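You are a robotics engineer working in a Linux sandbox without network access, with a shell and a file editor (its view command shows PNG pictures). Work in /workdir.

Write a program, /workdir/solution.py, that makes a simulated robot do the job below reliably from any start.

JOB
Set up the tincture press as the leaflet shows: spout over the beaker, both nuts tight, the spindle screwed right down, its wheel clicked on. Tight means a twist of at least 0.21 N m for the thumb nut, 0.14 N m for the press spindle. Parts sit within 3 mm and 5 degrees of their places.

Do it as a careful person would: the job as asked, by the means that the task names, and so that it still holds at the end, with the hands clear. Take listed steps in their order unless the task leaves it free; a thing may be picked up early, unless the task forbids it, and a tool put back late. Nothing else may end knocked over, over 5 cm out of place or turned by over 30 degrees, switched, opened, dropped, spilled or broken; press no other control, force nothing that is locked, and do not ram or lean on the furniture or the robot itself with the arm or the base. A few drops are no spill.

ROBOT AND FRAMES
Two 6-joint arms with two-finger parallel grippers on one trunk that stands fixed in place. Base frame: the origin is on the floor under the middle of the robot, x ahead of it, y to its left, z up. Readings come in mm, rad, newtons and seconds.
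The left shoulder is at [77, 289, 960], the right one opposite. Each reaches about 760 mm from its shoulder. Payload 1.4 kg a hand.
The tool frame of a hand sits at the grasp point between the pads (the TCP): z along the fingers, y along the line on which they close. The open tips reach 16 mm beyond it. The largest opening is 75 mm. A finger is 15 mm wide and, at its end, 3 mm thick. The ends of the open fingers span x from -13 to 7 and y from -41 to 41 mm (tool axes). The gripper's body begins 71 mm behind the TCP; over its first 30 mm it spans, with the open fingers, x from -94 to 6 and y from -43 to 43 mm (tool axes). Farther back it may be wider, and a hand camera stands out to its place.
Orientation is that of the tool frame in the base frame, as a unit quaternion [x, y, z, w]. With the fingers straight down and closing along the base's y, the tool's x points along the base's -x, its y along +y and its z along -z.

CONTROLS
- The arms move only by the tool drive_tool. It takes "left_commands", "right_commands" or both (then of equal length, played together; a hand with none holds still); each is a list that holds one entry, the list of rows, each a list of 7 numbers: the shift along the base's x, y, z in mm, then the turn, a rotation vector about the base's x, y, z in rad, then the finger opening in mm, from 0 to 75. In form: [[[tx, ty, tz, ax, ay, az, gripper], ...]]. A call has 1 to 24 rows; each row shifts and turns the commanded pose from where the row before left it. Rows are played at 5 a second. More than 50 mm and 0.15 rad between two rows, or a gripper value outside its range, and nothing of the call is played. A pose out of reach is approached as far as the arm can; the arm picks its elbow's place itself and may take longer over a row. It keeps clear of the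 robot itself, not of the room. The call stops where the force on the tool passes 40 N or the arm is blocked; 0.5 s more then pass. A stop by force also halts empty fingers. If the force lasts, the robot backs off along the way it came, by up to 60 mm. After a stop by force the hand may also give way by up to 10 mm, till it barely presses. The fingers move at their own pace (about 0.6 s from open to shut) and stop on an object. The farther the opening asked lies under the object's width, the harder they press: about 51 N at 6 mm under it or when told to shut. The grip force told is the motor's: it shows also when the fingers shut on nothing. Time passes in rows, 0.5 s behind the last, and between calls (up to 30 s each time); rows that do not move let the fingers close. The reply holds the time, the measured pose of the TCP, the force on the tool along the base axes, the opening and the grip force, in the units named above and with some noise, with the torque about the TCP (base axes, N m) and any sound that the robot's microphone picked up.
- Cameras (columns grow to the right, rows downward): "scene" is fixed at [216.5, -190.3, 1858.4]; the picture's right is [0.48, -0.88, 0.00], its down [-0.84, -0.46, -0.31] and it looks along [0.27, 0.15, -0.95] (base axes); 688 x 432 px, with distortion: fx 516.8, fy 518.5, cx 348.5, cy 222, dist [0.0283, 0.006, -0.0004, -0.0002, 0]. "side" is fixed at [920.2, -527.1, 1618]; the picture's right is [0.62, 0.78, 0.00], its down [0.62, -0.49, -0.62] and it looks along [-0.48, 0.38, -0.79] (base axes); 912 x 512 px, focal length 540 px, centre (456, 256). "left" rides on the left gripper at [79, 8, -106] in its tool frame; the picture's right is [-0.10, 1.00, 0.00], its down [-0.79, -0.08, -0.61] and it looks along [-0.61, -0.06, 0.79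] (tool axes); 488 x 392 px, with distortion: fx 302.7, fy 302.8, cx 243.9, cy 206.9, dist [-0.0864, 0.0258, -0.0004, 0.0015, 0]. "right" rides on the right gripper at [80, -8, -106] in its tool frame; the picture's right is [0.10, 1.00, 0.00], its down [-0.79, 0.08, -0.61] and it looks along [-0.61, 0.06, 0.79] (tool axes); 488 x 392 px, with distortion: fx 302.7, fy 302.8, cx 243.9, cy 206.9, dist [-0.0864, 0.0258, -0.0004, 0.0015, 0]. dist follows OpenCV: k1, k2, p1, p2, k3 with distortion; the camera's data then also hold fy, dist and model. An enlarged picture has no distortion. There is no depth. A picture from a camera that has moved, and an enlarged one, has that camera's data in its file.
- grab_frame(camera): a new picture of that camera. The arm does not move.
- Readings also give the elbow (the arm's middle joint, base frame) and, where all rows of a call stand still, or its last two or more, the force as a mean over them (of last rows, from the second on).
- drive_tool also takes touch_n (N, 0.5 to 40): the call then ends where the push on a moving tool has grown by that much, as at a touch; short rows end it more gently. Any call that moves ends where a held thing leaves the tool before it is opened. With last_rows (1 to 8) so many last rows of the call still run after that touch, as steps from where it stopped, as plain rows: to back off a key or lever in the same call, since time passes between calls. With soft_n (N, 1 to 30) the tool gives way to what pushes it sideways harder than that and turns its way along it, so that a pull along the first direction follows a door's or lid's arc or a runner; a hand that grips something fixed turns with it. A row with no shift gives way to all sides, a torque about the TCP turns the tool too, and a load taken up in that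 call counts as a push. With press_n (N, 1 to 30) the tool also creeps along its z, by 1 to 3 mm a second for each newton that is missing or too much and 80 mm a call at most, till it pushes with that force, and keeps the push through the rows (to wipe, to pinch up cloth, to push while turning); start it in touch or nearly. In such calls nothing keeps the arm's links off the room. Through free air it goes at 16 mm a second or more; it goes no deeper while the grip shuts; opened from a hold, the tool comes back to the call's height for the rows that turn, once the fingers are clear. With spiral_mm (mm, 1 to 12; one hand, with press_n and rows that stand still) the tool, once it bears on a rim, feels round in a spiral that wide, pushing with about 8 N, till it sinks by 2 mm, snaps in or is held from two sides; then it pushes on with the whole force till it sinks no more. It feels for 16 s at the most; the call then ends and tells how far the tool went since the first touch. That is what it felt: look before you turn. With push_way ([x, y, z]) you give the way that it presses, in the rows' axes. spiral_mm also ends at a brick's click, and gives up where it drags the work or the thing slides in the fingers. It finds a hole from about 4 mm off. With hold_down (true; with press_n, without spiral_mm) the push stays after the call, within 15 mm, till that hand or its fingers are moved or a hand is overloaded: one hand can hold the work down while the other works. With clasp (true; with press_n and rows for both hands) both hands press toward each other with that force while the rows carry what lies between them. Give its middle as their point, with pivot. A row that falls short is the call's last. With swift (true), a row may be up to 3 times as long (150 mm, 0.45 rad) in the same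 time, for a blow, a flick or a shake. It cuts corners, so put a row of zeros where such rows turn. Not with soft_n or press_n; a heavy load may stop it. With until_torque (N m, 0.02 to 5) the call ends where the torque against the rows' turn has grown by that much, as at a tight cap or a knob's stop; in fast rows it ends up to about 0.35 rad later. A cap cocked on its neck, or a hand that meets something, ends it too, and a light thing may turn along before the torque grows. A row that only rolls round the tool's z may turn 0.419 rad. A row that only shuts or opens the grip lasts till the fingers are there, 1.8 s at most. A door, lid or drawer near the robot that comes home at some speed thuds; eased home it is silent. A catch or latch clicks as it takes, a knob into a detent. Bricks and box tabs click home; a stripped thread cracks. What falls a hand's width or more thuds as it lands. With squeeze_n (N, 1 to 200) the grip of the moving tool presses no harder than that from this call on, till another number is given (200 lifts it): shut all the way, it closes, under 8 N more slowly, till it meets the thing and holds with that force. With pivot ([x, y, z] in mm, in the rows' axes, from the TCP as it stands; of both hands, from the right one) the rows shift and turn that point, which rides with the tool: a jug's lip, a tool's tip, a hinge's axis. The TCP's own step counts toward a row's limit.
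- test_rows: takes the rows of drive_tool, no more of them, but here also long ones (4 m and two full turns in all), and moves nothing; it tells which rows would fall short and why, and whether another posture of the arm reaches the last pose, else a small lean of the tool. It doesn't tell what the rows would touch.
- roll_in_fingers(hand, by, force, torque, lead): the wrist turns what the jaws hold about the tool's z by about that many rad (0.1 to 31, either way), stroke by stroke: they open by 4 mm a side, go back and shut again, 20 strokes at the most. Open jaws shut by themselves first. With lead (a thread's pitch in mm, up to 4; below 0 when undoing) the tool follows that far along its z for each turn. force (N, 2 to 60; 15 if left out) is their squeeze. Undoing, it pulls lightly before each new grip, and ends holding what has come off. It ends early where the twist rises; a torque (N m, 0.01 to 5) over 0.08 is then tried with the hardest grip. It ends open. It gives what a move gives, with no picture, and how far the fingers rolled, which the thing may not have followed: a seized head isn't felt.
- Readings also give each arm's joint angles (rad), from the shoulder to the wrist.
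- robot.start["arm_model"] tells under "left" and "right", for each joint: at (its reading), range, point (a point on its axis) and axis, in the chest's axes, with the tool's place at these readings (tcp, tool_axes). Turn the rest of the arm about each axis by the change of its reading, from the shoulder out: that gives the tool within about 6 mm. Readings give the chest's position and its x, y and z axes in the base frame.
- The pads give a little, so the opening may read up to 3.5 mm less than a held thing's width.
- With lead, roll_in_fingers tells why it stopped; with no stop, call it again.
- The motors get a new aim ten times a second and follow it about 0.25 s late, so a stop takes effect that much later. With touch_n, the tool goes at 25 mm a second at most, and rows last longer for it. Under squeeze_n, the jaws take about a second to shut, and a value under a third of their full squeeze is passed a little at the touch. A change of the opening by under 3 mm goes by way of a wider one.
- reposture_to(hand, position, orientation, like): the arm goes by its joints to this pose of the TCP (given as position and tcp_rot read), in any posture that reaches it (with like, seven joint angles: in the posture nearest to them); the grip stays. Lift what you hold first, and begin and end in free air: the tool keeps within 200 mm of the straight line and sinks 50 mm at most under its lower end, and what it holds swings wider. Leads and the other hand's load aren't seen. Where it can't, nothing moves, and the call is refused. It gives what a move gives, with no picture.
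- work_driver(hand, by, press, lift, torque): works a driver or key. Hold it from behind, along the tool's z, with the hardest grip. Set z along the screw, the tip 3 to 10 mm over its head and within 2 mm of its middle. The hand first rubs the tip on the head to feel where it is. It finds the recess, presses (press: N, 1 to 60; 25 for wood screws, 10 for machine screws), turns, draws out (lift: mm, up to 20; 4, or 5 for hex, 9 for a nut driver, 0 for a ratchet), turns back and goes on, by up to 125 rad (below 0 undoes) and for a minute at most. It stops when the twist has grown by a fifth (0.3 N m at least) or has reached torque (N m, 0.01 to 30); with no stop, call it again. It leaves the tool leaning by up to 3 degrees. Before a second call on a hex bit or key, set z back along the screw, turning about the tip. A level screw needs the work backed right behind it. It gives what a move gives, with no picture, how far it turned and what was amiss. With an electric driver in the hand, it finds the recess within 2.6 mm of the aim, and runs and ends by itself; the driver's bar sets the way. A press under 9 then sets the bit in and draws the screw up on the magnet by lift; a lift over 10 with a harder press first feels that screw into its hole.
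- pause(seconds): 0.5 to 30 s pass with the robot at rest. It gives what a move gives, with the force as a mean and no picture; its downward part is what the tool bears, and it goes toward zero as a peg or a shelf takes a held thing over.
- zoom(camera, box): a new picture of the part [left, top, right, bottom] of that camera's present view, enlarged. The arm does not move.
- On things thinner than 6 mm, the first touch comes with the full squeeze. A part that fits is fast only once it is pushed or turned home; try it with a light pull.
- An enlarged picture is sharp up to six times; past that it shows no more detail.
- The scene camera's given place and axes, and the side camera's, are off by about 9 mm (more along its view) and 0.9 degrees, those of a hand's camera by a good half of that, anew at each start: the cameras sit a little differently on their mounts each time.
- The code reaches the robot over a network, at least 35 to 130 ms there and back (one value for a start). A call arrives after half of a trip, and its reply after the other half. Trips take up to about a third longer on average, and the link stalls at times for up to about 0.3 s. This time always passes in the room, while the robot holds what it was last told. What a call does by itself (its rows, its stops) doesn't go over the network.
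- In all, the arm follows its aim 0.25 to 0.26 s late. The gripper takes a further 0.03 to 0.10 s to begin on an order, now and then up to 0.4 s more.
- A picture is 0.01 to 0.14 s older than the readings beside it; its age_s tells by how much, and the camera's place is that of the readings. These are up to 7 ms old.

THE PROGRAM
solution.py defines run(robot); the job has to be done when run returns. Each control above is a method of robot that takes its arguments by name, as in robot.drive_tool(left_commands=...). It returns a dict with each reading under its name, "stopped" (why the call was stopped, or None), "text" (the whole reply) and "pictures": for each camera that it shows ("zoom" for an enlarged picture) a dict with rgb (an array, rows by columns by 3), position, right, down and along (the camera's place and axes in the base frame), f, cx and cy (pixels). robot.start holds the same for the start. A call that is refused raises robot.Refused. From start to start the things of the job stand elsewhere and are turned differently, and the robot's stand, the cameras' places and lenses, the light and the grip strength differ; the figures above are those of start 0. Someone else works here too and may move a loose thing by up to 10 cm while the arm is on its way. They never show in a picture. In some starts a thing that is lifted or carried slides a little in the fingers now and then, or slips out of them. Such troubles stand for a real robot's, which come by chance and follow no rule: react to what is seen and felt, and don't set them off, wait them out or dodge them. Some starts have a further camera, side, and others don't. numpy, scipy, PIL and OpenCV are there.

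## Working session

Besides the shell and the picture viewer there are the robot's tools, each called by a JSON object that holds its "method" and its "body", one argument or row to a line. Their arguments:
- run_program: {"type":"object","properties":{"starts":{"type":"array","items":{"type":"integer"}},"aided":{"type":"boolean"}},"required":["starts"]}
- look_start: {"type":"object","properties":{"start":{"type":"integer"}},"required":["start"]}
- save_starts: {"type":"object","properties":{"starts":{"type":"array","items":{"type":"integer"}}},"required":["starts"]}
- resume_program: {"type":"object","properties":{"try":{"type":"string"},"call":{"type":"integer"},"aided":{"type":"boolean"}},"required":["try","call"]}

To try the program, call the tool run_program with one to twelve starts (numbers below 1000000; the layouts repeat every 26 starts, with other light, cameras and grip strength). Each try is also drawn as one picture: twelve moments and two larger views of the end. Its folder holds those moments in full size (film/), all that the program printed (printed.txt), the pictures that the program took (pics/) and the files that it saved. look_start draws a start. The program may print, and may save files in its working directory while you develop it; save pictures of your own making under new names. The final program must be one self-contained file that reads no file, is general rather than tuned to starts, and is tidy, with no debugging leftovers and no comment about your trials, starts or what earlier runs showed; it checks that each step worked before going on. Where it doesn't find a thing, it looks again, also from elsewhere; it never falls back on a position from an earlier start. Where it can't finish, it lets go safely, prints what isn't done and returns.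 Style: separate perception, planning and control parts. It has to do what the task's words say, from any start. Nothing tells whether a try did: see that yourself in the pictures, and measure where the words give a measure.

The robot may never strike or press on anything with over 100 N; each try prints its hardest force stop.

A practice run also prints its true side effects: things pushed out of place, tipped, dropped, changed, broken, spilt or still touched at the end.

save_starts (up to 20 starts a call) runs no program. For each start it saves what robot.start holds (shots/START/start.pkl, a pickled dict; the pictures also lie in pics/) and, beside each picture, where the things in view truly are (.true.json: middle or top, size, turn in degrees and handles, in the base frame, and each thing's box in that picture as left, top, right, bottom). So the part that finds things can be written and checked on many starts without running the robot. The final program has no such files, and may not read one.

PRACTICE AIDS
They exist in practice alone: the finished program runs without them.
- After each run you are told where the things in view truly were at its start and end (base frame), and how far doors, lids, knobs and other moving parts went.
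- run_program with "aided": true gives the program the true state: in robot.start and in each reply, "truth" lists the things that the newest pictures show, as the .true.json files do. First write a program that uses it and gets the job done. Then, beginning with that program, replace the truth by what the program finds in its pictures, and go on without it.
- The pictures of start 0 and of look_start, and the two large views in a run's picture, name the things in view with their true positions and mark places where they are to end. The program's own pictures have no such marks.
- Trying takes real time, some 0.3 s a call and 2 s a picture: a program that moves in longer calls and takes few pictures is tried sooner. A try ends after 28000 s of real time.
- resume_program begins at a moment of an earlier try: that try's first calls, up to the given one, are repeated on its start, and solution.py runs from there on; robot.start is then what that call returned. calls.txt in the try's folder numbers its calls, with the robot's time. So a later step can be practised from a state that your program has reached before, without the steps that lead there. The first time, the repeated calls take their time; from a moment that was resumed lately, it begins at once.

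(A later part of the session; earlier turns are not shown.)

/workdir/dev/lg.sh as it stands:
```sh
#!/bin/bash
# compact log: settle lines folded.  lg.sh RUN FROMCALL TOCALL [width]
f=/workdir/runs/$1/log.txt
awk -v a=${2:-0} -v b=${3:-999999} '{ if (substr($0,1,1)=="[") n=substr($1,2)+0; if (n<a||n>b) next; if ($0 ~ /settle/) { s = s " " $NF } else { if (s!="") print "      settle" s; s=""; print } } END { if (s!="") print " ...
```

{"method": "run_program", "body": {
  "starts": [2,3,4,5,6,7,9,10],
  "aided": true
}}

```text
start 2: the program ran to its end; ended at 1694 s after 912 calls; force stops 0; side effects: none; picture: runs/026_start2/film.png
truly, at the start (base frame, mm): press base middle [484.0, -89.0, 834.0], turned -85.0 degrees; porcelain beaker middle [405.0, 234.0, 769.0], turned -112.0 degrees; little strainer middle [294.0, 144.0, 755.0], turned -79.0 degrees; drip pan middle [561.0, 331.0, 759.0], turned 13.0 degrees; punched basket middle [469.0, 134.0, 776.0], turned 175.0 degrees; herb pouch middle [640.0, 201.0, 767.0], turned -143.0 degrees; wooden ram middle [308.0, -7.0, 757.0], turned -161.0 degrees; spacer sleeve middle [384.0, -216.0, 769.0], turned 140.0 degrees; spacer sleeve middle [604.0, -198.0, 769.0], turned -104.0 degrees; cross bar middle [519.0, -474.0, 758.0], turned 107.0 degrees; thumb nut middle [478.0, -329.0, 756.0], turned 72.0 degrees; thumb nut middle [424.0, -421.0, 756.0], turned 95.0 degrees; press spindle middle [622.0, -543.0, 773.0], turned 0.0 degrees; hand wheel middle [360.0, -512.0, 760.0], turned 176.0 degrees; screw parts board middle [465.0, -395.0, 756.0], turned -90.0 degrees; basket parts board middle [466.0, 233.0, 752.0], turned -89.0 degrees
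truly, at the end (base frame, mm): press base middle [389.0, -137.0, 834.0], turned -86.0 degrees; porcelain beaker middle [351.0, -140.0, 775.0], turned 72.0 degrees; little strainer middle [350.0, -141.0, 793.0], turned 31.0 degrees; drip pan middle [407.0, -135.0, 822.0], turned -91.0 degrees; punched basket middle [418.0, -135.0, 848.0], turned 138.0 degrees; herb pouch middle [417.0, -136.0, 842.0], turned -97.0 degrees; wooden ram middle [419.0, -135.0, 881.0], turned 157.0 degrees; spacer sleeve middle [425.0, -200.0, 873.0], turned -112.0 degrees; spacer sleeve middle [415.0, -69.0, 873.0], turned -101.0 degrees; cross bar middle [421.0, -135.0, 912.0], turned -86.0 degrees; thumb nut middle [425.0, -201.0, 926.0], turned -176.0 degrees; thumb nut middle [416.0, -69.0, 926.0], turned -151.0 degrees; press spindle middle [421.0, -135.0, 932.0], turned 134.0 degrees; hand wheel middle [421.0, -135.0, 967.0], turned 171.0 degrees
The press is set up.
912 1694 4275

start 3: the program ran to its end; ended at 1570 s after 844 calls; force stops 1, the hardest at 40 N; side effects: none; picture: runs/026_start3/film.png
truly, at the start (base frame, mm): press base middle [451.0, 4.0, 834.0], turned 86.0 degrees; porcelain beaker middle [315.0, 31.0, 761.0], turned 47.0 degrees; little strainer middle [253.0, 430.0, 755.0], turned 92.0 degrees; drip pan middle [532.0, 532.0, 758.0], turned -89.0 degrees; punched basket middle [496.0, 304.0, 776.0], turned 39.0 degrees; herb pouch middle [382.0, 505.0, 770.0], turned -178.0 degrees; wooden ram middle [604.0, 370.0, 762.0], turned -157.0 degrees; spacer sleeve middle [425.0, 186.0, 769.0], turned 28.0 degrees; spacer sleeve middle [729.0, -264.0, 769.0], turned 72.0 degrees; cross bar middle [396.0, -287.0, 758.0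], turned -93.0 degrees; thumb nut middle [347.0, -126.0, 756.0], turned -75.0 degrees; thumb nut middle [243.0, -217.0, 756.0], turned 135.0 degrees; press spindle middle [526.0, -364.0, 781.0], turned 29.0 degrees; hand wheel middle [307.0, -351.0, 760.0], turned 86.0 degrees; screw parts board middle [396.0, -250.0, 756.0], turned -92.0 degrees; basket parts board middle [426.0, 401.0, 752.0], turned -90.0 degrees
truly, at the end (base frame, mm): press base middle [443.0, -73.0, 834.0], turned 131.0 degrees; porcelain beaker middle [473.0, -48.0, 775.0], turned 88.0 degrees; little strainer middle [474.0, -50.0, 793.0], turned -138.0 degrees; drip pan middle [429.0, -85.0, 822.0], turned 132.0 degrees; punched basket middle [420.0, -94.0, 848.0], turned -19.0 degrees; herb pouch middle [418.0, -92.0, 842.0], turned -106.0 degrees; wooden ram middle [421.0, -95.0, 881.0], turned -175.0 degrees; spacer sleeve middle [376.0, -44.0, 873.0], turned 53.0 degrees; spacer sleeve middle [463.0, -143.0, 873.0], turned 138.0 degrees; cross bar middle [420.0, -93.0, 912.0], turned -49.0 degrees; thumb nut middle [376.0, -44.0, 926.0], turned 59.0 degrees; thumb nut middle [463.0, -143.0, 926.0], turned -169.0 degrees; press spindle middle [420.0, -93.0, 932.0], turned -146.0 degrees; hand wheel middle [420.0, -93.0, 967.0], turned -161.0 degrees
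The press is set up.
844 1570 4188

start 4: the program ran to its end; ended at 1541 s after 815 calls; force stops 0; side effects: press nut1 on the floor; picture: runs/026_start4/film.png
truly, at the start (base frame, mm): press base middle [434.0, -84.0, 834.0], turned -62.0 degrees; porcelain beaker middle [541.0, 75.0, 761.0], turned 49.0 degrees; little strainer middle [416.0, 130.0, 751.0], turned -124.0 degrees; drip pan middle [632.0, 379.0, 759.0], turned -173.0 degrees; punched basket middle [484.0, 242.0, 776.0], turned 11.0 degrees; herb pouch middle [667.0, 264.0, 766.0], turned -71.0 degrees; wooden ram middle [390.0, 263.0, 765.0], turned 175.0 degrees; spacer sleeve middle [608.0, -31.0, 769.0], turned -121.0 degrees; spacer sleeve middle [660.0, -22.0, 769.0], turned -138.0 degrees; cross bar middle [637.0, -194.0, 756.0], turned 122.0 degrees; thumb nut middle [357.0, -259.0, 756.0], turned 3.0 degrees; thumb nut middle [470.0, -325.0, 756.0], turned -115.0 degrees; press spindle middle [525.0, -344.0, 781.0], turned 142.0 degrees; hand wheel middle [450.0, -493.0, 756.0], turned -152.0 degrees; basket parts board middle [489.0, 281.0, 752.0], turned -90.0 degrees; screw parts board middle [520.0, -352.0, 756.0], turned -87.0 degrees
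truly, at the end (base frame, mm): press base middle [434.0, -84.0, 834.0], turned -61.0 degrees; porcelain beaker middle [401.0, -103.0, 775.0], turned 75.0 degrees; little strainer middle [404.0, -101.0, 793.0], turned -169.0 degrees; drip pan middle [451.0, -75.0, 822.0], turned -61.0 degrees; punched basket middle [462.0, -69.0, 848.0], turned -48.0 degrees; herb pouch middle [462.0, -71.0, 842.0], turned 54.0 degrees; wooden ram middle [462.0, -69.0, 881.0], turned 167.0 degrees; spacer sleeve middle [493.0, -126.0, 873.0], turned -150.0 degrees; spacer sleeve middle [430.0, -11.0, 873.0], turned -122.0 degrees; cross bar middle [461.0, -69.0, 912.0], turned 119.0 degrees; thumb nut middle [493.0, -127.0, 926.0], turned 72.0 degrees; thumb nut middle [1118.0, -5.0, 15.0], turned -88.0 degrees; press spindle middle [525.0, -344.0, 781.0], turned 142.0 degrees; hand wheel middle [451.0, -493.0, 756.0], turned -152.0 degrees
Giving up: the nut is not where it was.
Not done: second nut tight, spindle screwed down, wheel clicked on
815 1541 3787

start 5: the program ran to its end; ended at 1888 s after 965 calls; force stops 0; side effects: none; picture: runs/026_start5/film.png
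truly, at the start (base frame, mm): press base middle [569.0, -74.0, 834.0], turned -147.0 degrees; porcelain beaker middle [369.0, 9.0, 761.0], turned 161.0 degrees; little strainer middle [381.0, -77.0, 751.0], turned -116.0 degrees; drip pan middle [704.0, 400.0, 751.0], turned 5.0 degrees; punched basket middle [417.0, 320.0, 776.0], turned -91.0 degrees; herb pouch middle [512.0, 317.0, 770.0], turned 2.0 degrees; wooden ram middle [548.0, 148.0, 765.0], turned 100.0 degrees; spacer sleeve middle [497.0, -555.0, 769.0], turned 135.0 degrees; spacer sleeve middle [721.0, -301.0, 777.0], turned 49.0 degrees; cross bar middle [519.0, -312.0, 758.0], turned 83.0 degrees; thumb nut middle [375.0, -328.0, 748.0], turned -69.0 degrees; thumb nut middle [453.0, -362.0, 756.0], turned -23.0 degrees; press spindle middle [605.0, -529.0, 773.0], turned -157.0 degrees; hand wheel middle [427.0, -513.0, 760.0], turned 123.0 degrees; basket parts board middle [547.0, 221.0, 752.0], turned -91.0 degrees; screw parts board middle [565.0, -395.0, 756.0], turned -90.0 degrees
truly, at the end (base frame, mm): press base middle [433.0, -137.0, 834.0], turned -80.0 degrees; porcelain beaker middle [394.0, -144.0, 775.0], turned 137.0 degrees; little strainer middle [396.0, -147.0, 793.0], turned -9.0 degrees; drip pan middle [452.0, -134.0, 822.0], turned -80.0 degrees; punched basket middle [465.0, -131.0, 848.0], turned -20.0 degrees; herb pouch middle [466.0, -129.0, 842.0], turned -109.0 degrees; wooden ram middle [465.0, -132.0, 881.0], turned 63.0 degrees; spacer sleeve middle [474.0, -197.0, 873.0], turned 169.0 degrees; spacer sleeve middle [756.0, -308.0, 749.0], turned 80.0 degrees; cross bar middle [524.0, -394.0, 758.0], turned -105.0 degrees; thumb nut middle [375.0, -328.0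, 748.0], turned -69.0 degrees; thumb nut middle [453.0, -362.0, 756.0], turned -23.0 degrees; press spindle middle [605.0, -529.0, 773.0], turned -157.0 degrees; hand wheel middle [427.0, -513.0, 760.0], turned 123.0 degrees
Giving up: the sleeve is out of reach.
Not done: second sleeve on its post, bar on the posts, first nut tight, second nut tight, spindle screwed down, wheel clicked on
965 1888 4094

start 6: the program ran to its end; ended at 1718 s after 876 calls; force stops 1, the hardest at 40 N; side effects: none; picture: runs/026_start6/film.png
truly, at the start (base frame, mm): press base middle [481.0, 142.0, 834.0], turned 96.0 degrees; porcelain beaker middle [278.0, 189.0, 761.0], turned -8.0 degrees; little strainer middle [232.0, 360.0, 751.0], turned -79.0 degrees; drip pan middle [564.0, 507.0, 759.0], turned -31.0 degrees; punched basket middle [500.0, 373.0, 776.0], turned -127.0 degrees; herb pouch middle [393.0, 397.0, 770.0], turned 90.0 degrees; wooden ram middle [285.0, 462.0, 765.0], turned -126.0 degrees; spacer sleeve middle [333.0, 50.0, 769.0], turned 114.0 degrees; spacer sleeve middle [404.0, -125.0, 777.0], turned 6.0 degrees; cross bar middle [435.0, -275.0, 758.0], turned -121.0 degrees; thumb nut middle [258.0, -94.0, 756.0], turned 26.0 degrees; thumb nut middle [249.0, -227.0, 756.0], turned 156.0 degrees; press spindle middle [553.0, -238.0, 781.0], turned -33.0 degrees; hand wheel middle [303.0, -308.0, 760.0], turned -167.0 degrees; screw parts board middle [400.0, -188.0, 756.0], turned -87.0 degrees; basket parts board middle [409.0, 417.0, 752.0], turned -92.0 degrees
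truly, at the end (base frame, mm): press base middle [481.0, 142.0, 834.0], turned 96.0 degrees; porcelain beaker middle [520.0, 146.0, 775.0], turned 39.0 degrees; little strainer middle [520.0, 146.0, 793.0], turned 3.0 degrees; drip pan middle [463.0, 141.0, 822.0], turned 96.0 degrees; punched basket middle [450.0, 139.0, 848.0], turned 118.0 degrees; herb pouch middle [451.0, 139.0, 842.0], turned 145.0 degrees; wooden ram middle [450.0, 139.0, 881.0], turned 90.0 degrees; spacer sleeve middle [443.0, 204.0, 873.0], turned 150.0 degrees; spacer sleeve middle [457.0, 73.0, 873.0], turned 29.0 degrees; cross bar middle [450.0, 138.0, 912.0], turned 96.0 degrees; thumb nut middle [443.0, 205.0, 926.0], turned 159.0 degrees; thumb nut middle [457.0, 73.0, 926.0], turned -108.0 degrees; press spindle middle [450.0, 138.0, 932.0], turned -130.0 degrees; hand wheel middle [450.0, 138.0, 967.0], turned -57.0 degrees
The press is set up.
876 1718 4648

start 7: the program ran to its end; ended at 1483 s after 789 calls; force stops 0; side effects: none; picture: runs/026_start7/film.png
truly, at the start (base frame, mm): press base middle [556.0, -123.0, 834.0], turned -89.0 degrees; porcelain beaker middle [604.0, 332.0, 769.0], turned -53.0 degrees; little strainer middle [386.0, -114.0, 751.0], turned -16.0 degrees; drip pan middle [524.0, 56.0, 751.0], turned 100.0 degrees; punched basket middle [514.0, 245.0, 776.0], turned 8.0 degrees; herb pouch middle [375.0, 305.0, 770.0], turned -106.0 degrees; wooden ram middle [385.0, 49.0, 757.0], turned 53.0 degrees; spacer sleeve middle [328.0, -356.0, 777.0], turned -164.0 degrees; spacer sleeve middle [285.0, -398.0, 769.0], turned -25.0 degrees; cross bar middle [523.0, -468.0, 758.0], turned -69.0 degrees; thumb nut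 middle [401.0, -291.0, 756.0], turned -117.0 degrees; thumb nut middle [430.0, -376.0, 756.0], turned 63.0 degrees; press spindle middle [662.0, -423.0, 773.0], turned 113.0 degrees; hand wheel middle [373.0, -455.0, 760.0], turned 18.0 degrees; screw parts board middle [465.0, -395.0, 756.0], turned -90.0 degrees; basket parts board middle [468.0, 242.0, 752.0], turned -87.0 degrees
truly, at the end (base frame, mm): press base middle [395.0, -368.0, 830.0], turned 5.0 degrees; porcelain beaker middle [394.0, -327.0, 774.0], turned 171.0 degrees; little strainer middle [396.0, -346.0, 773.0], turned 19.0 degrees; drip pan middle [393.0, -351.0, 846.0], turned 5.0 degrees; punched basket middle [396.0, -379.0, 860.0], turned -170.0 degrees; herb pouch middle [395.0, -370.0, 857.0], turned -2.0 degrees; wooden ram middle [398.0, -408.0, 865.0], turned -177.0 degrees; spacer sleeve middle [463.0, -393.0, 870.0], turned 93.0 degrees; spacer sleeve middle [332.0, -405.0, 867.0], turned -50.0 degrees; cross bar middle [401.0, -437.0, 877.0], turned 5.0 degrees; thumb nut middle [467.0, -444.0, 882.0], turned -11.0 degrees; thumb nut middle [336.0, -456.0, 878.0], turned -166.0 degrees; press spindle middle [402.0, -456.0, 881.0], turned -154.0 degrees; hand wheel middle [405.0, -490.0, 889.0], turned 137.0 degrees
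The press is set up.
789 1483 3843

start 9: the program ran to its end; ended at 1327 s after 628 calls; force stops 0; side effects: press basket on the floor; press pouch on the floor; picture: runs/026_start9/film.png
truly, at the start (base frame, mm): press base middle [464.0, -69.0, 834.0], turned 29.0 degrees; porcelain beaker middle [300.0, -61.0, 761.0], turned 105.0 degrees; little strainer middle [246.0, 206.0, 759.0], turned -96.0 degrees; drip pan middle [445.0, 256.0, 759.0], turned 125.0 degrees; punched basket middle [581.0, 241.0, 773.0], turned 166.0 degrees; herb pouch middle [321.0, 346.0, 770.0], turned -161.0 degrees; wooden ram middle [261.0, 37.0, 757.0], turned -138.0 degrees; spacer sleeve middle [298.0, -144.0, 769.0], turned 164.0 degrees; spacer sleeve middle [287.0, -461.0, 777.0], turned -14.0 degrees; cross bar middle [453.0, -356.0, 758.0], turned -71.0 degrees; thumb nut middle [339.0, -235.0, 751.0], turned 106.0 degrees; thumb nut middle [309.0, -366.0, 756.0], turned -45.0 degrees; press spindle middle [567.0, -455.0, 781.0], turned -8.0 degrees; hand wheel middle [372.0, -461.0, 760.0], turned 82.0 degrees; screw parts board middle [415.0, -369.0, 756.0], turned -88.0 degrees; basket parts board middle [400.0, 277.0, 752.0], turned -87.0 degrees
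truly, at the end (base frame, mm): press base middle [427.0, -104.0, 834.0], turned 45.0 degrees; porcelain beaker middle [455.0, -132.0, 775.0], turned -16.0 degrees; little strainer middle [456.0, -132.0, 793.0], turned -67.0 degrees; drip pan middle [413.0, -90.0, 822.0], turned 45.0 degrees; punched basket middle [-123.0, 1028.0, 28.0], turned -83.0 degrees; herb pouch middle [-141.0, 656.0, 22.0], turned 19.0 degrees; wooden ram middle [261.0, 37.0, 757.0], turned -138.0 degrees; spacer sleeve middle [298.0, -144.0, 769.0], turned 164.0 degrees; spacer sleeve middle [287.0, -461.0, 777.0], turned -14.0 degrees; cross bar middle [453.0, -356.0, 758.0], turned -71.0 degrees; thumb nut middle [339.0, -235.0, 751.0], turned 106.0 degrees; thumb nut middle [309.0, -366.0, 756.0], turned -45.0 degrees; press spindle middle [567.0, -455.0, 781.0], turned -8.0 degrees; hand wheel middle [372.0, -461.0, 760.0], turned 82.0 degrees
Giving up: the pouch is not in sight.
Not done: pouch in the basket, ram on the pouch, first sleeve on its post, second sleeve on its post, bar on the posts, first nut tight, second nut tight, spindle screwed down, wheel clicked on
628 1327 3432

start 10: the program ran to its end; ended at 127 s after 49 calls; force stops 0; side effects: none; picture: runs/026_start10/film.png
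truly, at the start (base frame, mm): press base middle [370.0, 406.0, 834.0], turned -146.0 degrees; porcelain beaker middle [220.0, 484.0, 769.0], turned 16.0 degrees; little strainer middle [294.0, 545.0, 755.0], turned 53.0 degrees; drip pan middle [152.0, 732.0, 759.0], turned 131.0 degrees; punched basket middle [2.0, 496.0, 774.0], turned -63.0 degrees; herb pouch middle [228.0, 626.0, 770.0], turned 15.0 degrees; wooden ram middle [34.0, 600.0, 765.0], turned 145.0 degrees; spacer sleeve middle [672.0, 259.0, 777.0], turned 39.0 degrees; spacer sleeve middle [718.0, 241.0, 777.0], turned -85.0 degrees; cross bar middle [574.0, 145.0, 758.0], turned -83.0 degrees; thumb nut middle [418.0, 126.0, 756.0], turned -100.0 degrees; thumb nut middle [438.0, 53.0, 754.0], turned -55.0 degrees; press spindle middle [746.0, 161.0, 773.0], turned -155.0 degrees; hand wheel middle [529.0, 7.0, 760.0], turned -113.0 degrees; basket parts board middle [153.0, 593.0, 752.0], turned -42.0 degrees; tincture press leaflet middle [573.0, 582.0, 873.0], turned -46.0 degrees
truly, at the end (base frame, mm): press base middle [370.0, 406.0, 834.0], turned -146.0 degrees; porcelain beaker middle [220.0, 484.0, 769.0], turned 16.0 degrees; little strainer middle [294.0, 545.0, 755.0], turned 53.0 degrees; drip pan middle [152.0, 732.0, 759.0], turned 131.0 degrees; punched basket middle [2.0, 496.0, 774.0], turned -63.0 degrees; herb pouch middle [228.0, 626.0, 770.0], turned 15.0 degrees; wooden ram middle [34.0, 600.0, 765.0], turned 145.0 degrees; spacer sleeve middle [672.0, 259.0, 777.0], turned 39.0 degrees; spacer sleeve middle [718.0, 241.0, 777.0], turned -85.0 degrees; cross bar middle [574.0, 145.0, 758.0], turned -83.0 degrees; thumb nut middle [418.0, 126.0, 756.0], turned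 -100.0 degrees; thumb nut middle [438.0, 53.0, 754.0], turned -55.0 degrees; press spindle middle [746.0, 161.0, 773.0], turned -155.0 degrees; hand wheel middle [529.0, 7.0, 760.0], turned -113.0 degrees; basket parts board middle [153.0, 593.0, 752.0], turned -42.0 degrees
Giving up: the right camera does not find the base.
Not done: beaker in its ring, strainer on the beaker, pan on the pedestal, basket in the pan, pouch in the basket, ram on the pouch, first sleeve on its post, second sleeve on its post, bar on the posts, first nut tight, second nut tight, spindle screwed down, wheel clicked on
49 127 716
```

```bash
cd /workdir; for s in 2 3 4 5 6 7 9 10; do echo "== $s"; grep -E "SETBACK|STOP|TEXT|DONE" runs/026_start$s/log.txt | sed -E 's/ +/ /g; s/\[ /[/g; s/ r[0-9]+\]/]/; s/TRUE.*//' | grep -v "torque" | cut -c1-170 | awk '/DONE/{printf "%s %s; ", $1,$4; next}{print ""; print}' | grep -v '^$'; done
```

```text
== 2
[85 t205] STOP drive_tool stopped in row 13 (left hand): the held thing left the tool; the commanded pose is now the measured one
[88 t208] TEXT left hand out of reach, approached as far as the arm can: row 5 (row 5: the arm would meet the robot's body; short by 4.0 mm and 0.0 rad)
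[88 t208] SETBACK the left arm was stopped: a pose was out of reach
[170 beaker; [195 strainer; [223 pan; 
[321 t615] SETBACK the basket does not go in
[341 t646] SETBACK the basket does not sit right
[380 basket; [424 pouch; [448 ram; [471 first; 
[486 t858] TEXT the right tool went since the first touch: [-0.5, -0.9, -77.8]
[494 second; 
[515 t911] STOP drive_tool stopped in row 12 (right hand): it sank and bears again, or is held from two sides; the commanded pose is now the measured one
[529 bar; [644 first; [755 second; 
[787 t1464] TEXT the right tool went since the first touch: [0.0, -0.3, -1.5]
[869 spindle; 
[889 t1652] TEXT heard: snap
[910 wheel; 
== 3
[122 beaker; [146 strainer; [187 pan; [212 basket; [236 pouch; [282 ram; [307 first; [353 second; 
[373 t631] TEXT the right tool went since the first touch: [0.2, 0.0, -0.7]
[381 bar; 
[391 t664] SETBACK the nut cannot be put on as it is held
[431 t751] TEXT the left tool went since the first touch: [0.1, 0.1, -2.2]
[536 first; 
[561 t1024] TEXT the right tool went since the first touch: [2.5, 2.6, -2.9]
[678 second; 
[697 t1300] TEXT the right tool went since the first touch: [0.1, 0.2, -1.4]
[790 spindle; 
[817 t1516] STOP drive_tool stopped in row 9 (right hand): it sank and bears again, or is held from two sides; the commanded pose is now the measured one
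[838 t1557] STOP drive_tool stopped in row 1 (right hand): the force on the tool passed its limit at 40 N (the readings are from after the stop); the commanded pose is no
[841 wheel; 
== 4
[96 beaker; [123 strainer; [169 pan; [197 basket; 
[223 t438] STOP drive_tool stopped in row 3 (right hand): the held thing left the tool; the commanded pose is now the measured one
[223 t438] SETBACK the pouch has slipped out of the fingers
[265 t514] STOP drive_tool stopped in row 3 (right hand): the held thing left the tool; the commanded pose is now the measured one
[265 t514] SETBACK the right arm was stopped: stopped in row 3 (right hand): the held thing left the tool; the commanded pose is now the measured one
[283 pouch; [331 ram; [361 first; [401 second; [449 bar; 
[482 t865] SETBACK the fingers missed the nut
[483 t866] TEXT right hand out of reach, approached as far as the arm can: row 1 (row 1: the arm can't take that pose from this posture; short by 0.0 mm and 0.105 rad)
[624 first; 
[632 t1136] SETBACK the nut cannot be put on as it is held
[673 t1209] TEXT the right tool went since the first touch: [33.8, 27.4, -75.2]
[675 t1209] SETBACK the right arm does not reach
[681 t1220] TEXT heard: thud
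[708 t1287] SETBACK the fingers missed the nut
[737 t1352] SETBACK the fingers missed the nut
[754 t1383] SETBACK the nut cannot be taken as planned
[771 t1422] SETBACK the nut is not where it was
[796 t1486] SETBACK the fingers missed the nut
[813 t1531] SETBACK the nut is not where it was
== 5
[226 beaker; [251 strainer; [296 pan; [347 basket; [393 pouch; [446 ram; 
[455 t908] SETBACK the fingers missed the sleeve
[486 t971] TEXT the right tool went since the first touch: [1.3, 0.3, -1.5]
[507 first; 
[507 t990] SETBACK the sleeve is out of reach
[521 t1000] SETBACK the sleeve is out of reach
[598 t1163] SETBACK the sleeve cannot be taken as planned
[676 t1333] SETBACK the sleeve cannot be taken as planned
[754 t1492] SETBACK the sleeve cannot be taken as planned
[832 t1645] SETBACK the sleeve cannot be taken as planned
[910 t1790] SETBACK the sleeve cannot be taken as planned
[963 t1877] SETBACK the sleeve is out of reach
== 6
[90 beaker; [113 strainer; [152 pan; [184 basket; [206 pouch; [251 ram; [279 first; 
[297 t536] STOP drive_tool stopped in row 12 (left hand): it sank and bears again, or is held from two sides; the commanded pose is now the measured one
[305 second; 
[347 t637] STOP drive_tool stopped in row 12 (left hand): it sank and bears again, or is held from two sides; the commanded pose is now the measured one
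[368 t682] STOP drive_tool stopped in row 12 (left hand): it sank and bears again, or is held from two sides; the commanded pose is now the measured one
[405 t764] STOP drive_tool stopped in row 12 (left hand): it sank and bears again, or is held from two sides; the commanded pose is now the measured one
[419 bar; [531 first; 
[549 t1078] TEXT the left tool went since the first touch: [0.1, 0.2, -1.9]
[678 second; [803 spindle; 
[815 t1600] STOP drive_tool stopped in row 13 (right hand): the arm was blocked (forearm on something outside); the commanded pose is now the measured one
[815 t1600] SETBACK the right arm was stopped: stopped in row 13 (right hand): the arm was blocked (forearm on something outside); the commanded pose is now the measured 
[817 t1604] TEXT the right forearm leant on something, up to 23 N
[819 t1608] TEXT the right forearm leant on something, up to 36 N | hardest press of base, trunk or arm so far: 36 N
[820 t1609] TEXT the right forearm leant on something, up to 36 N | hardest press of base, trunk or arm so far: 36 N
[821 t1610] TEXT the right forearm leant on something, up to 7 N | hardest press of base, trunk or arm so far: 36 N
[822 t1612] TEXT the right forearm leant on something, up to 4 N | hardest press of base, trunk or arm so far: 36 N
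[823 t1615] TEXT hardest press of base, trunk or arm so far: 36 N
[824 t1618] TEXT hardest press of base, trunk or arm so far: 36 N
[834 t1638] TEXT hardest press of base, trunk or arm so far: 36 N
[835 t1642] TEXT hardest press of base, trunk or arm so far: 36 N
[837 t1645] TEXT hardest press of base, trunk or arm so far: 36 N
[839 t1647] TEXT hardest press of base, trunk or arm so far: 36 N
[840 t1649] TEXT hardest press of base, trunk or arm so far: 36 N
[841 t1650] TEXT hardest press of base, trunk or arm so far: 36 N
[843 t1655] TEXT hardest press of base, trunk or arm so far: 36 N
[846 t1658] TEXT hardest press of base, trunk or arm so far: 36 N
[847 t1659] TEXT hardest press of base, trunk or arm so far: 36 N
[848 t1661] TEXT hardest press of base, trunk or arm so far: 36 N
[849 t1662] TEXT heard: snap | hardest press of base, trunk or arm so far: 36 N
[852 t1670] TEXT hardest press of base, trunk or arm so far: 36 N
[855 t1677] TEXT hardest press of base, trunk or arm so far: 36 N
[858 t1684] TEXT hardest press of base, trunk or arm so far: 36 N
[861 t1691] TEXT hardest press of base, trunk or arm so far: 36 N
[864 t1698] TEXT hardest press of base, trunk or arm so far: 36 N
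[867 t1703] TEXT hardest press of base, trunk or arm so far: 36 N
[868 t1704] TEXT hardest press of base, trunk or arm so far: 36 N
[869 t1705] TEXT hardest press of base, trunk or arm so far: 36 N
[870 t1706] STOP drive_tool stopped in row 1 (left hand): the force on the tool passed its limit at 40 N (the readings are from after the stop); the commanded pose is now
[871 t1707] TEXT hardest press of base, trunk or arm so far: 36 N
[873 wheel; 
[874 t1710] TEXT hardest press of base, trunk or arm so far: 36 N
[875 t1715] TEXT hardest press of base, trunk or arm so far: 36 N
[876 t1718] TEXT hardest press of base, trunk or arm so far: 36 N
== 7
[74 t177] STOP drive_tool stopped in row 16 (right hand): the held thing left the tool; the commanded pose is now the measured one
[77 t182] SETBACK the right arm was stopped: stopped in row 16 (right hand): the held thing left the tool; the commanded pose is now the measured one
[166 beaker; [191 strainer; [219 pan; 
[221 t481] SETBACK the basket is not where it was
[261 basket; [288 pouch; [315 ram; [339 first; [363 second; [389 bar; [520 first; [636 second; [746 spindle; 
[765 t1439] TEXT heard: snap
[786 wheel; 
== 9
[122 beaker; [145 strainer; [175 pan; [216 basket; 
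[242 t424] SETBACK the pouch does not sit right
[245 t434] TEXT heard: thud
[261 t448] SETBACK the pouch does not sit right
[278 t475] SETBACK the pouch is not where it was
[297 t503] SETBACK the pouch is not on the press
[347 t616] SETBACK the pouch is not where it was
[435 t830] SETBACK the pouch is not where it was
[504 t1001] TEXT heard: thud, thud
[524 t1071] SETBACK the pouch is not where it was
[626 t1314] SETBACK the pouch is not in sight
== 10
[34 t88] TEXT left hand out of reach, approached as far as the arm can: row 5 (row 5: the arm would meet the robot's body; short by 3.0 mm and 0.017 rad)
```

View /workdir/runs/026_start7/film.png

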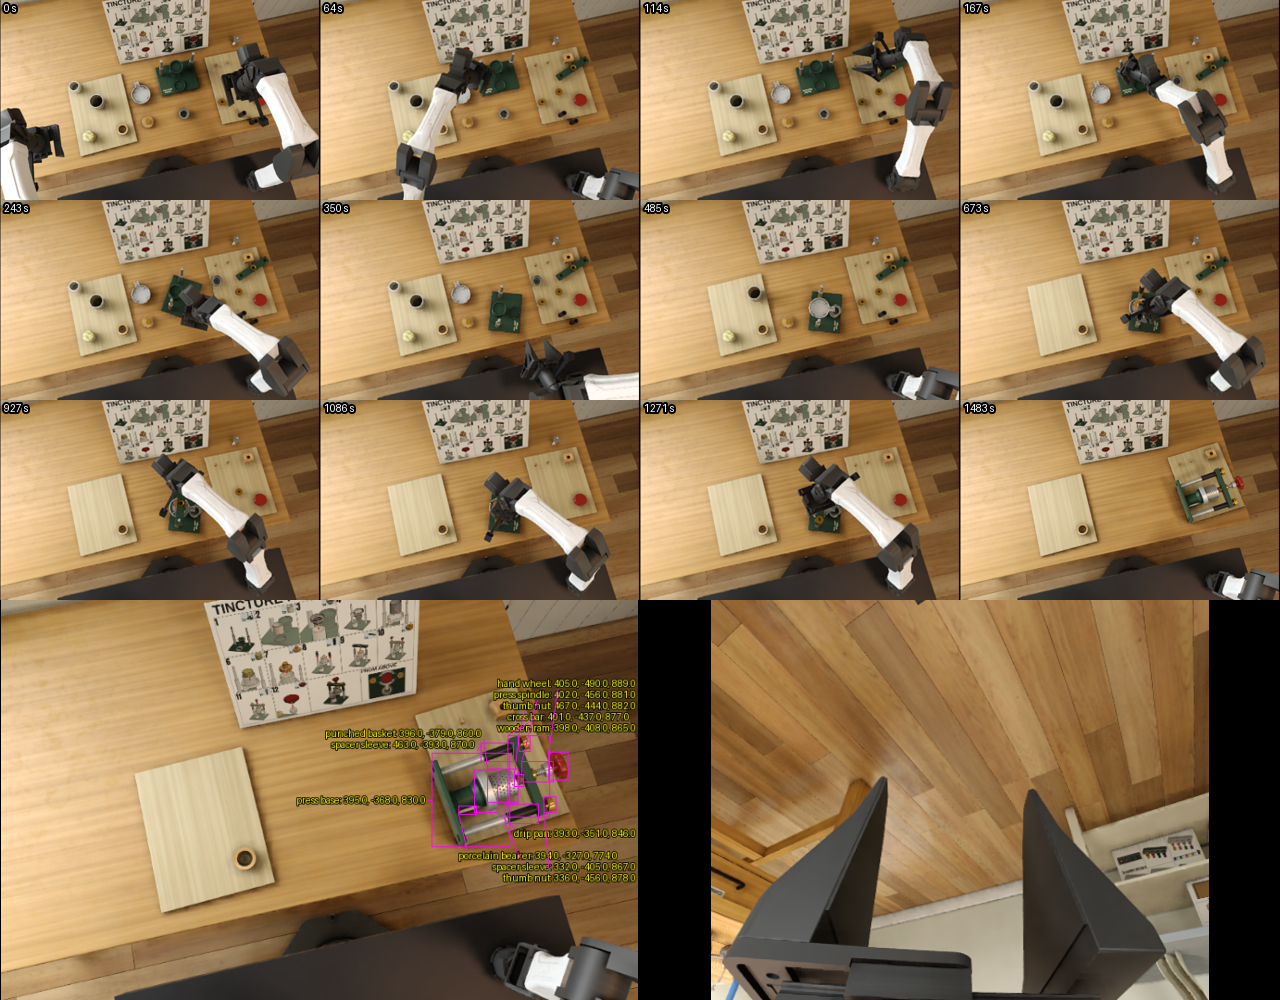

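```bash
cd /workdir; dev/lg.sh 026_start7 745 800 260; tail -8 runs/026_start7/calls.txt | cut -c1-400
```

```text
[746 t1407] press 0.61 drift [0.7 -0.6 1.9 1.7 -0.3 0.2] ['#213', '#214']
[746 t1407] placed 0.62 [-12.1 -15.8 0.2 0.3 -0.4 0.5] TRUE [404, -92, 932] [899, 966] y-137 t0 #215
[746 t1407] DONE spindle screwed down TRUE [404, -92, 932] [899, 966] y-137 t0 want [407. -90. 931.5]
[746 t1407] CHECKPOINT spindle 746 cpu 302
[746 t1407] take wheel right cost 3.09 tilt -15.00 open 73.60 back [0. 0. 45.]
[747 t1413] aim right [-0.9 -4.7 0.5 7.9 2. -1.7]
[748 t1413] inspect wheel 0.69 shift [1.3 0.6 1.4] at [378.4 -453.7 761.7] lean 0.47 TRUE [373, -455, 760] [748, 772] y18 t0 #216
[750 t1415] between 0.68 [-0.8 -1.4 -1.5 0.4 0.2 0.2]
 settle 1.02 0.83
[752 t1418] width 55.30 55.60
[754 t1420] load 0.64 [3.3 0.6 -5.9 -0.2 0. -0.2] w 55.30 #217
[754 t1420] bring 1.47 0.00
[756 t1426] load 0.55 [-1.2 -2.8 -0.4 -0.1 -0. 0.] w 55.30 #218
[757 t1426] press 0.63 drift [-1. 4.5 0.1 0.7 -0.1 0.3] ['#219', '#220']
 settle 1.87 0.89 0.63
[760 t1430] hover [0.6 -5.3 -9.3 -0.2 0.3 13.]
[761 t1432] entered [30.1 0.7 -8. -0.4 0.4 2.2]
[762 t1432] lowered [1. 1. 2.6 -0.3 0.1 2.1] [4.5 2.3 5.2]
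[763 t1432] load 0.54 [0.4 0.3 0.1 0. -0. -0.] w 55.30 #221
[764 t1432] press 0.61 drift [-0.4 7.5 0.2 0.9 -0.5 0.5] ['#222', '#223']
[764 t1432] wheel seen [0.7 -1.6 2.3 -0.5 0.6 1.8] [1.3 1.4 2.4 -0.4 0.1 2.1] [4.5 2.3 5.2] TRUE [404, -92, 968] [956, 980] y85 t0 TRUE [404, -92, 932] [899, 966] y-137 t0
[765 t1439] TEXT heard: snap
[765 t1439] press 10 [-28.3 -5.6 3.3 0.1 0.1 0.5] [5.6 1.3 9.9] TRUE [404, -92, 967] [955, 979] y85 t0 TRUE [404, -92, 932] [899, 966] y-137 t0
[766 t1439] load 0.54 [1.1 26.8 -2.2 0. 0. -0.1] w 55.30 #224
[767 t1439] press 0.60 drift [1.8 8.8 0.1 1. -0.4 -0.2] ['#225', '#226']
[767 t1439] wheel seen [-5.3 -2.4 5. -0.4 0.9 0.9] [-2.5 1.9 5.1 -0. 0.6 0.5] [5.6 1.3 9.9] TRUE [404, -92, 967] [955, 979] y85 t0 TRUE [404, -92, 932] [899, 966] y-137 t0
[768 t1446] press 15 [-24.7 -4. 5.2 0.4 0.3 -0.2] [3.2 0.3 14.8] TRUE [404, -92, 967] [955, 979] y85 t0 TRUE [404, -92, 932] [899, 966] y-137 t0
[769 t1446] load 0.53 [1.3 25.5 -1.1 0.1 -0. -0.2] w 55.30 #227
[770 t1446] press 0.60 drift [1.6 8.6 0.9 1.3 -0.2 -0.8] ['#228', '#229']
[770 t1446] wheel seen [-2.7 -1. 5. -0.4 0.9 0.9] [-0.1 3.1 5.8 0.2 0.8 -0.1] [3.2 0.3 14.8] TRUE [404, -92, 967] [955, 979] y85 t0 TRUE [404, -92, 932] [899, 966] y-137 t0
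[771 t1453] press 20 [-27.5 -2.5 4. 0.4 0.3 -0.8] [-0.5 -1.9 20.4] TRUE [404, -92, 967] [954, 979] y85 t0 TRUE [404, -92, 932] [899, 966] y-137 t0
[772 t1453] load 0.53 [-0.5 30.1 -3. 0.1 -0. -0.2] w 55.20 #230
[773 t1453] press 0.61 drift [4.5 10.2 1.3 1.3 -0.2 -1.4] ['#231', '#232']
[773 t1453] wheel seen [-3.6 -1.2 5.8 -0.3 1. 0.9] [1.8 4.4 7.1 0.2 0.8 -0.7] [-0.5 -1.9 20.4] TRUE [404, -92, 967] [955, 979] y85 t0 TRUE [404, -92, 932] [899, 966] y-137 t0
[774 t1459] press 25 [-17.4 0.4 6.2 0.5 0.1 -1.1] [-2.4 -3.3 25.5] TRUE [404, -92, 967] [954, 979] y85 t0 TRUE [404, -92, 932] [899, 966] y-137 t0
[775 t1459] load 0.52 [-0.4 21. -2.2 0.1 -0. -0.2] w 55.20 #233
[776 t1459] press 0.61 drift [4.5 10.9 1.5 1.4 -0.6 -1.7] ['#234', '#235']
[776 t1459] wheel seen [-2.4 -1.2 7. -0.4 1.1 1.] [3.1 5.2 8.4 0.3 0.6 -1.] [-2.4 -3.3 25.5] TRUE [404, -92, 967] [955, 979] y85 t0 TRUE [404, -92, 932] [899, 966] y-137 t0
[777 t1465] press 30 [-4.5 1.4 7.2 0.6 1.5 -7.2] [-6.1 -4.5 28.6] TRUE [404, -92, 967] [954, 979] y85 t0 TRUE [404, -92, 932] [899, 966] y-137 t0
[778 t1465] load 0.52 [-0.9 26.2 -2.1 0. 0. -0.1] w 55.20 #236
[779 t1465] press 0.61 drift [16.5 10.8 0.2 1.5 0.9 -7.8] ['#237', '#238']
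[779 t1465] wheel end [3.6 0.7 9.4 -0.3 1. 0.9] [21.1 6.9 9.6 0.5 1.9 -7.1] [-6.1 -4.5 28.6] TRUE [404, -92, 967] [955, 979] y85 t0 TRUE [404, -92, 932] [899, 966] y-137 t0
[780 t1470] pull 1.89 [-9.5 -6.5 22.3]
[786 t1474] press 0.61 drift [2.8 -2.3 -5.5 -1.5 -0.1 -0.1] ['#239', '#240']
[786 t1474] placed 0.48 [-2.7 -4. 8.1 -0.4 1. 0.3] TRUE [404, -93, 967] [954, 979] y85 t0 #241
[786 t1474] DONE wheel clicked on TRUE [404, -93, 967] [954, 979] y85 t0 want [407. -90. 966.8]
[786 t1474] CHECKPOINT wheel 786 cpu 330
[789 t1483] aim right [18.7 -6.3 230.8 -186.6 7.7 2.5]
782 1471.5 s drive_tool
783 1472.4 s drive_tool
784 1473.6 s drive_tool
785 1473.7 s zoom
786 1473.7 s zoom
787 1476.3 s drive_tool
788 1480.2 s drive_tool
789 1483.3 s drive_tool
```

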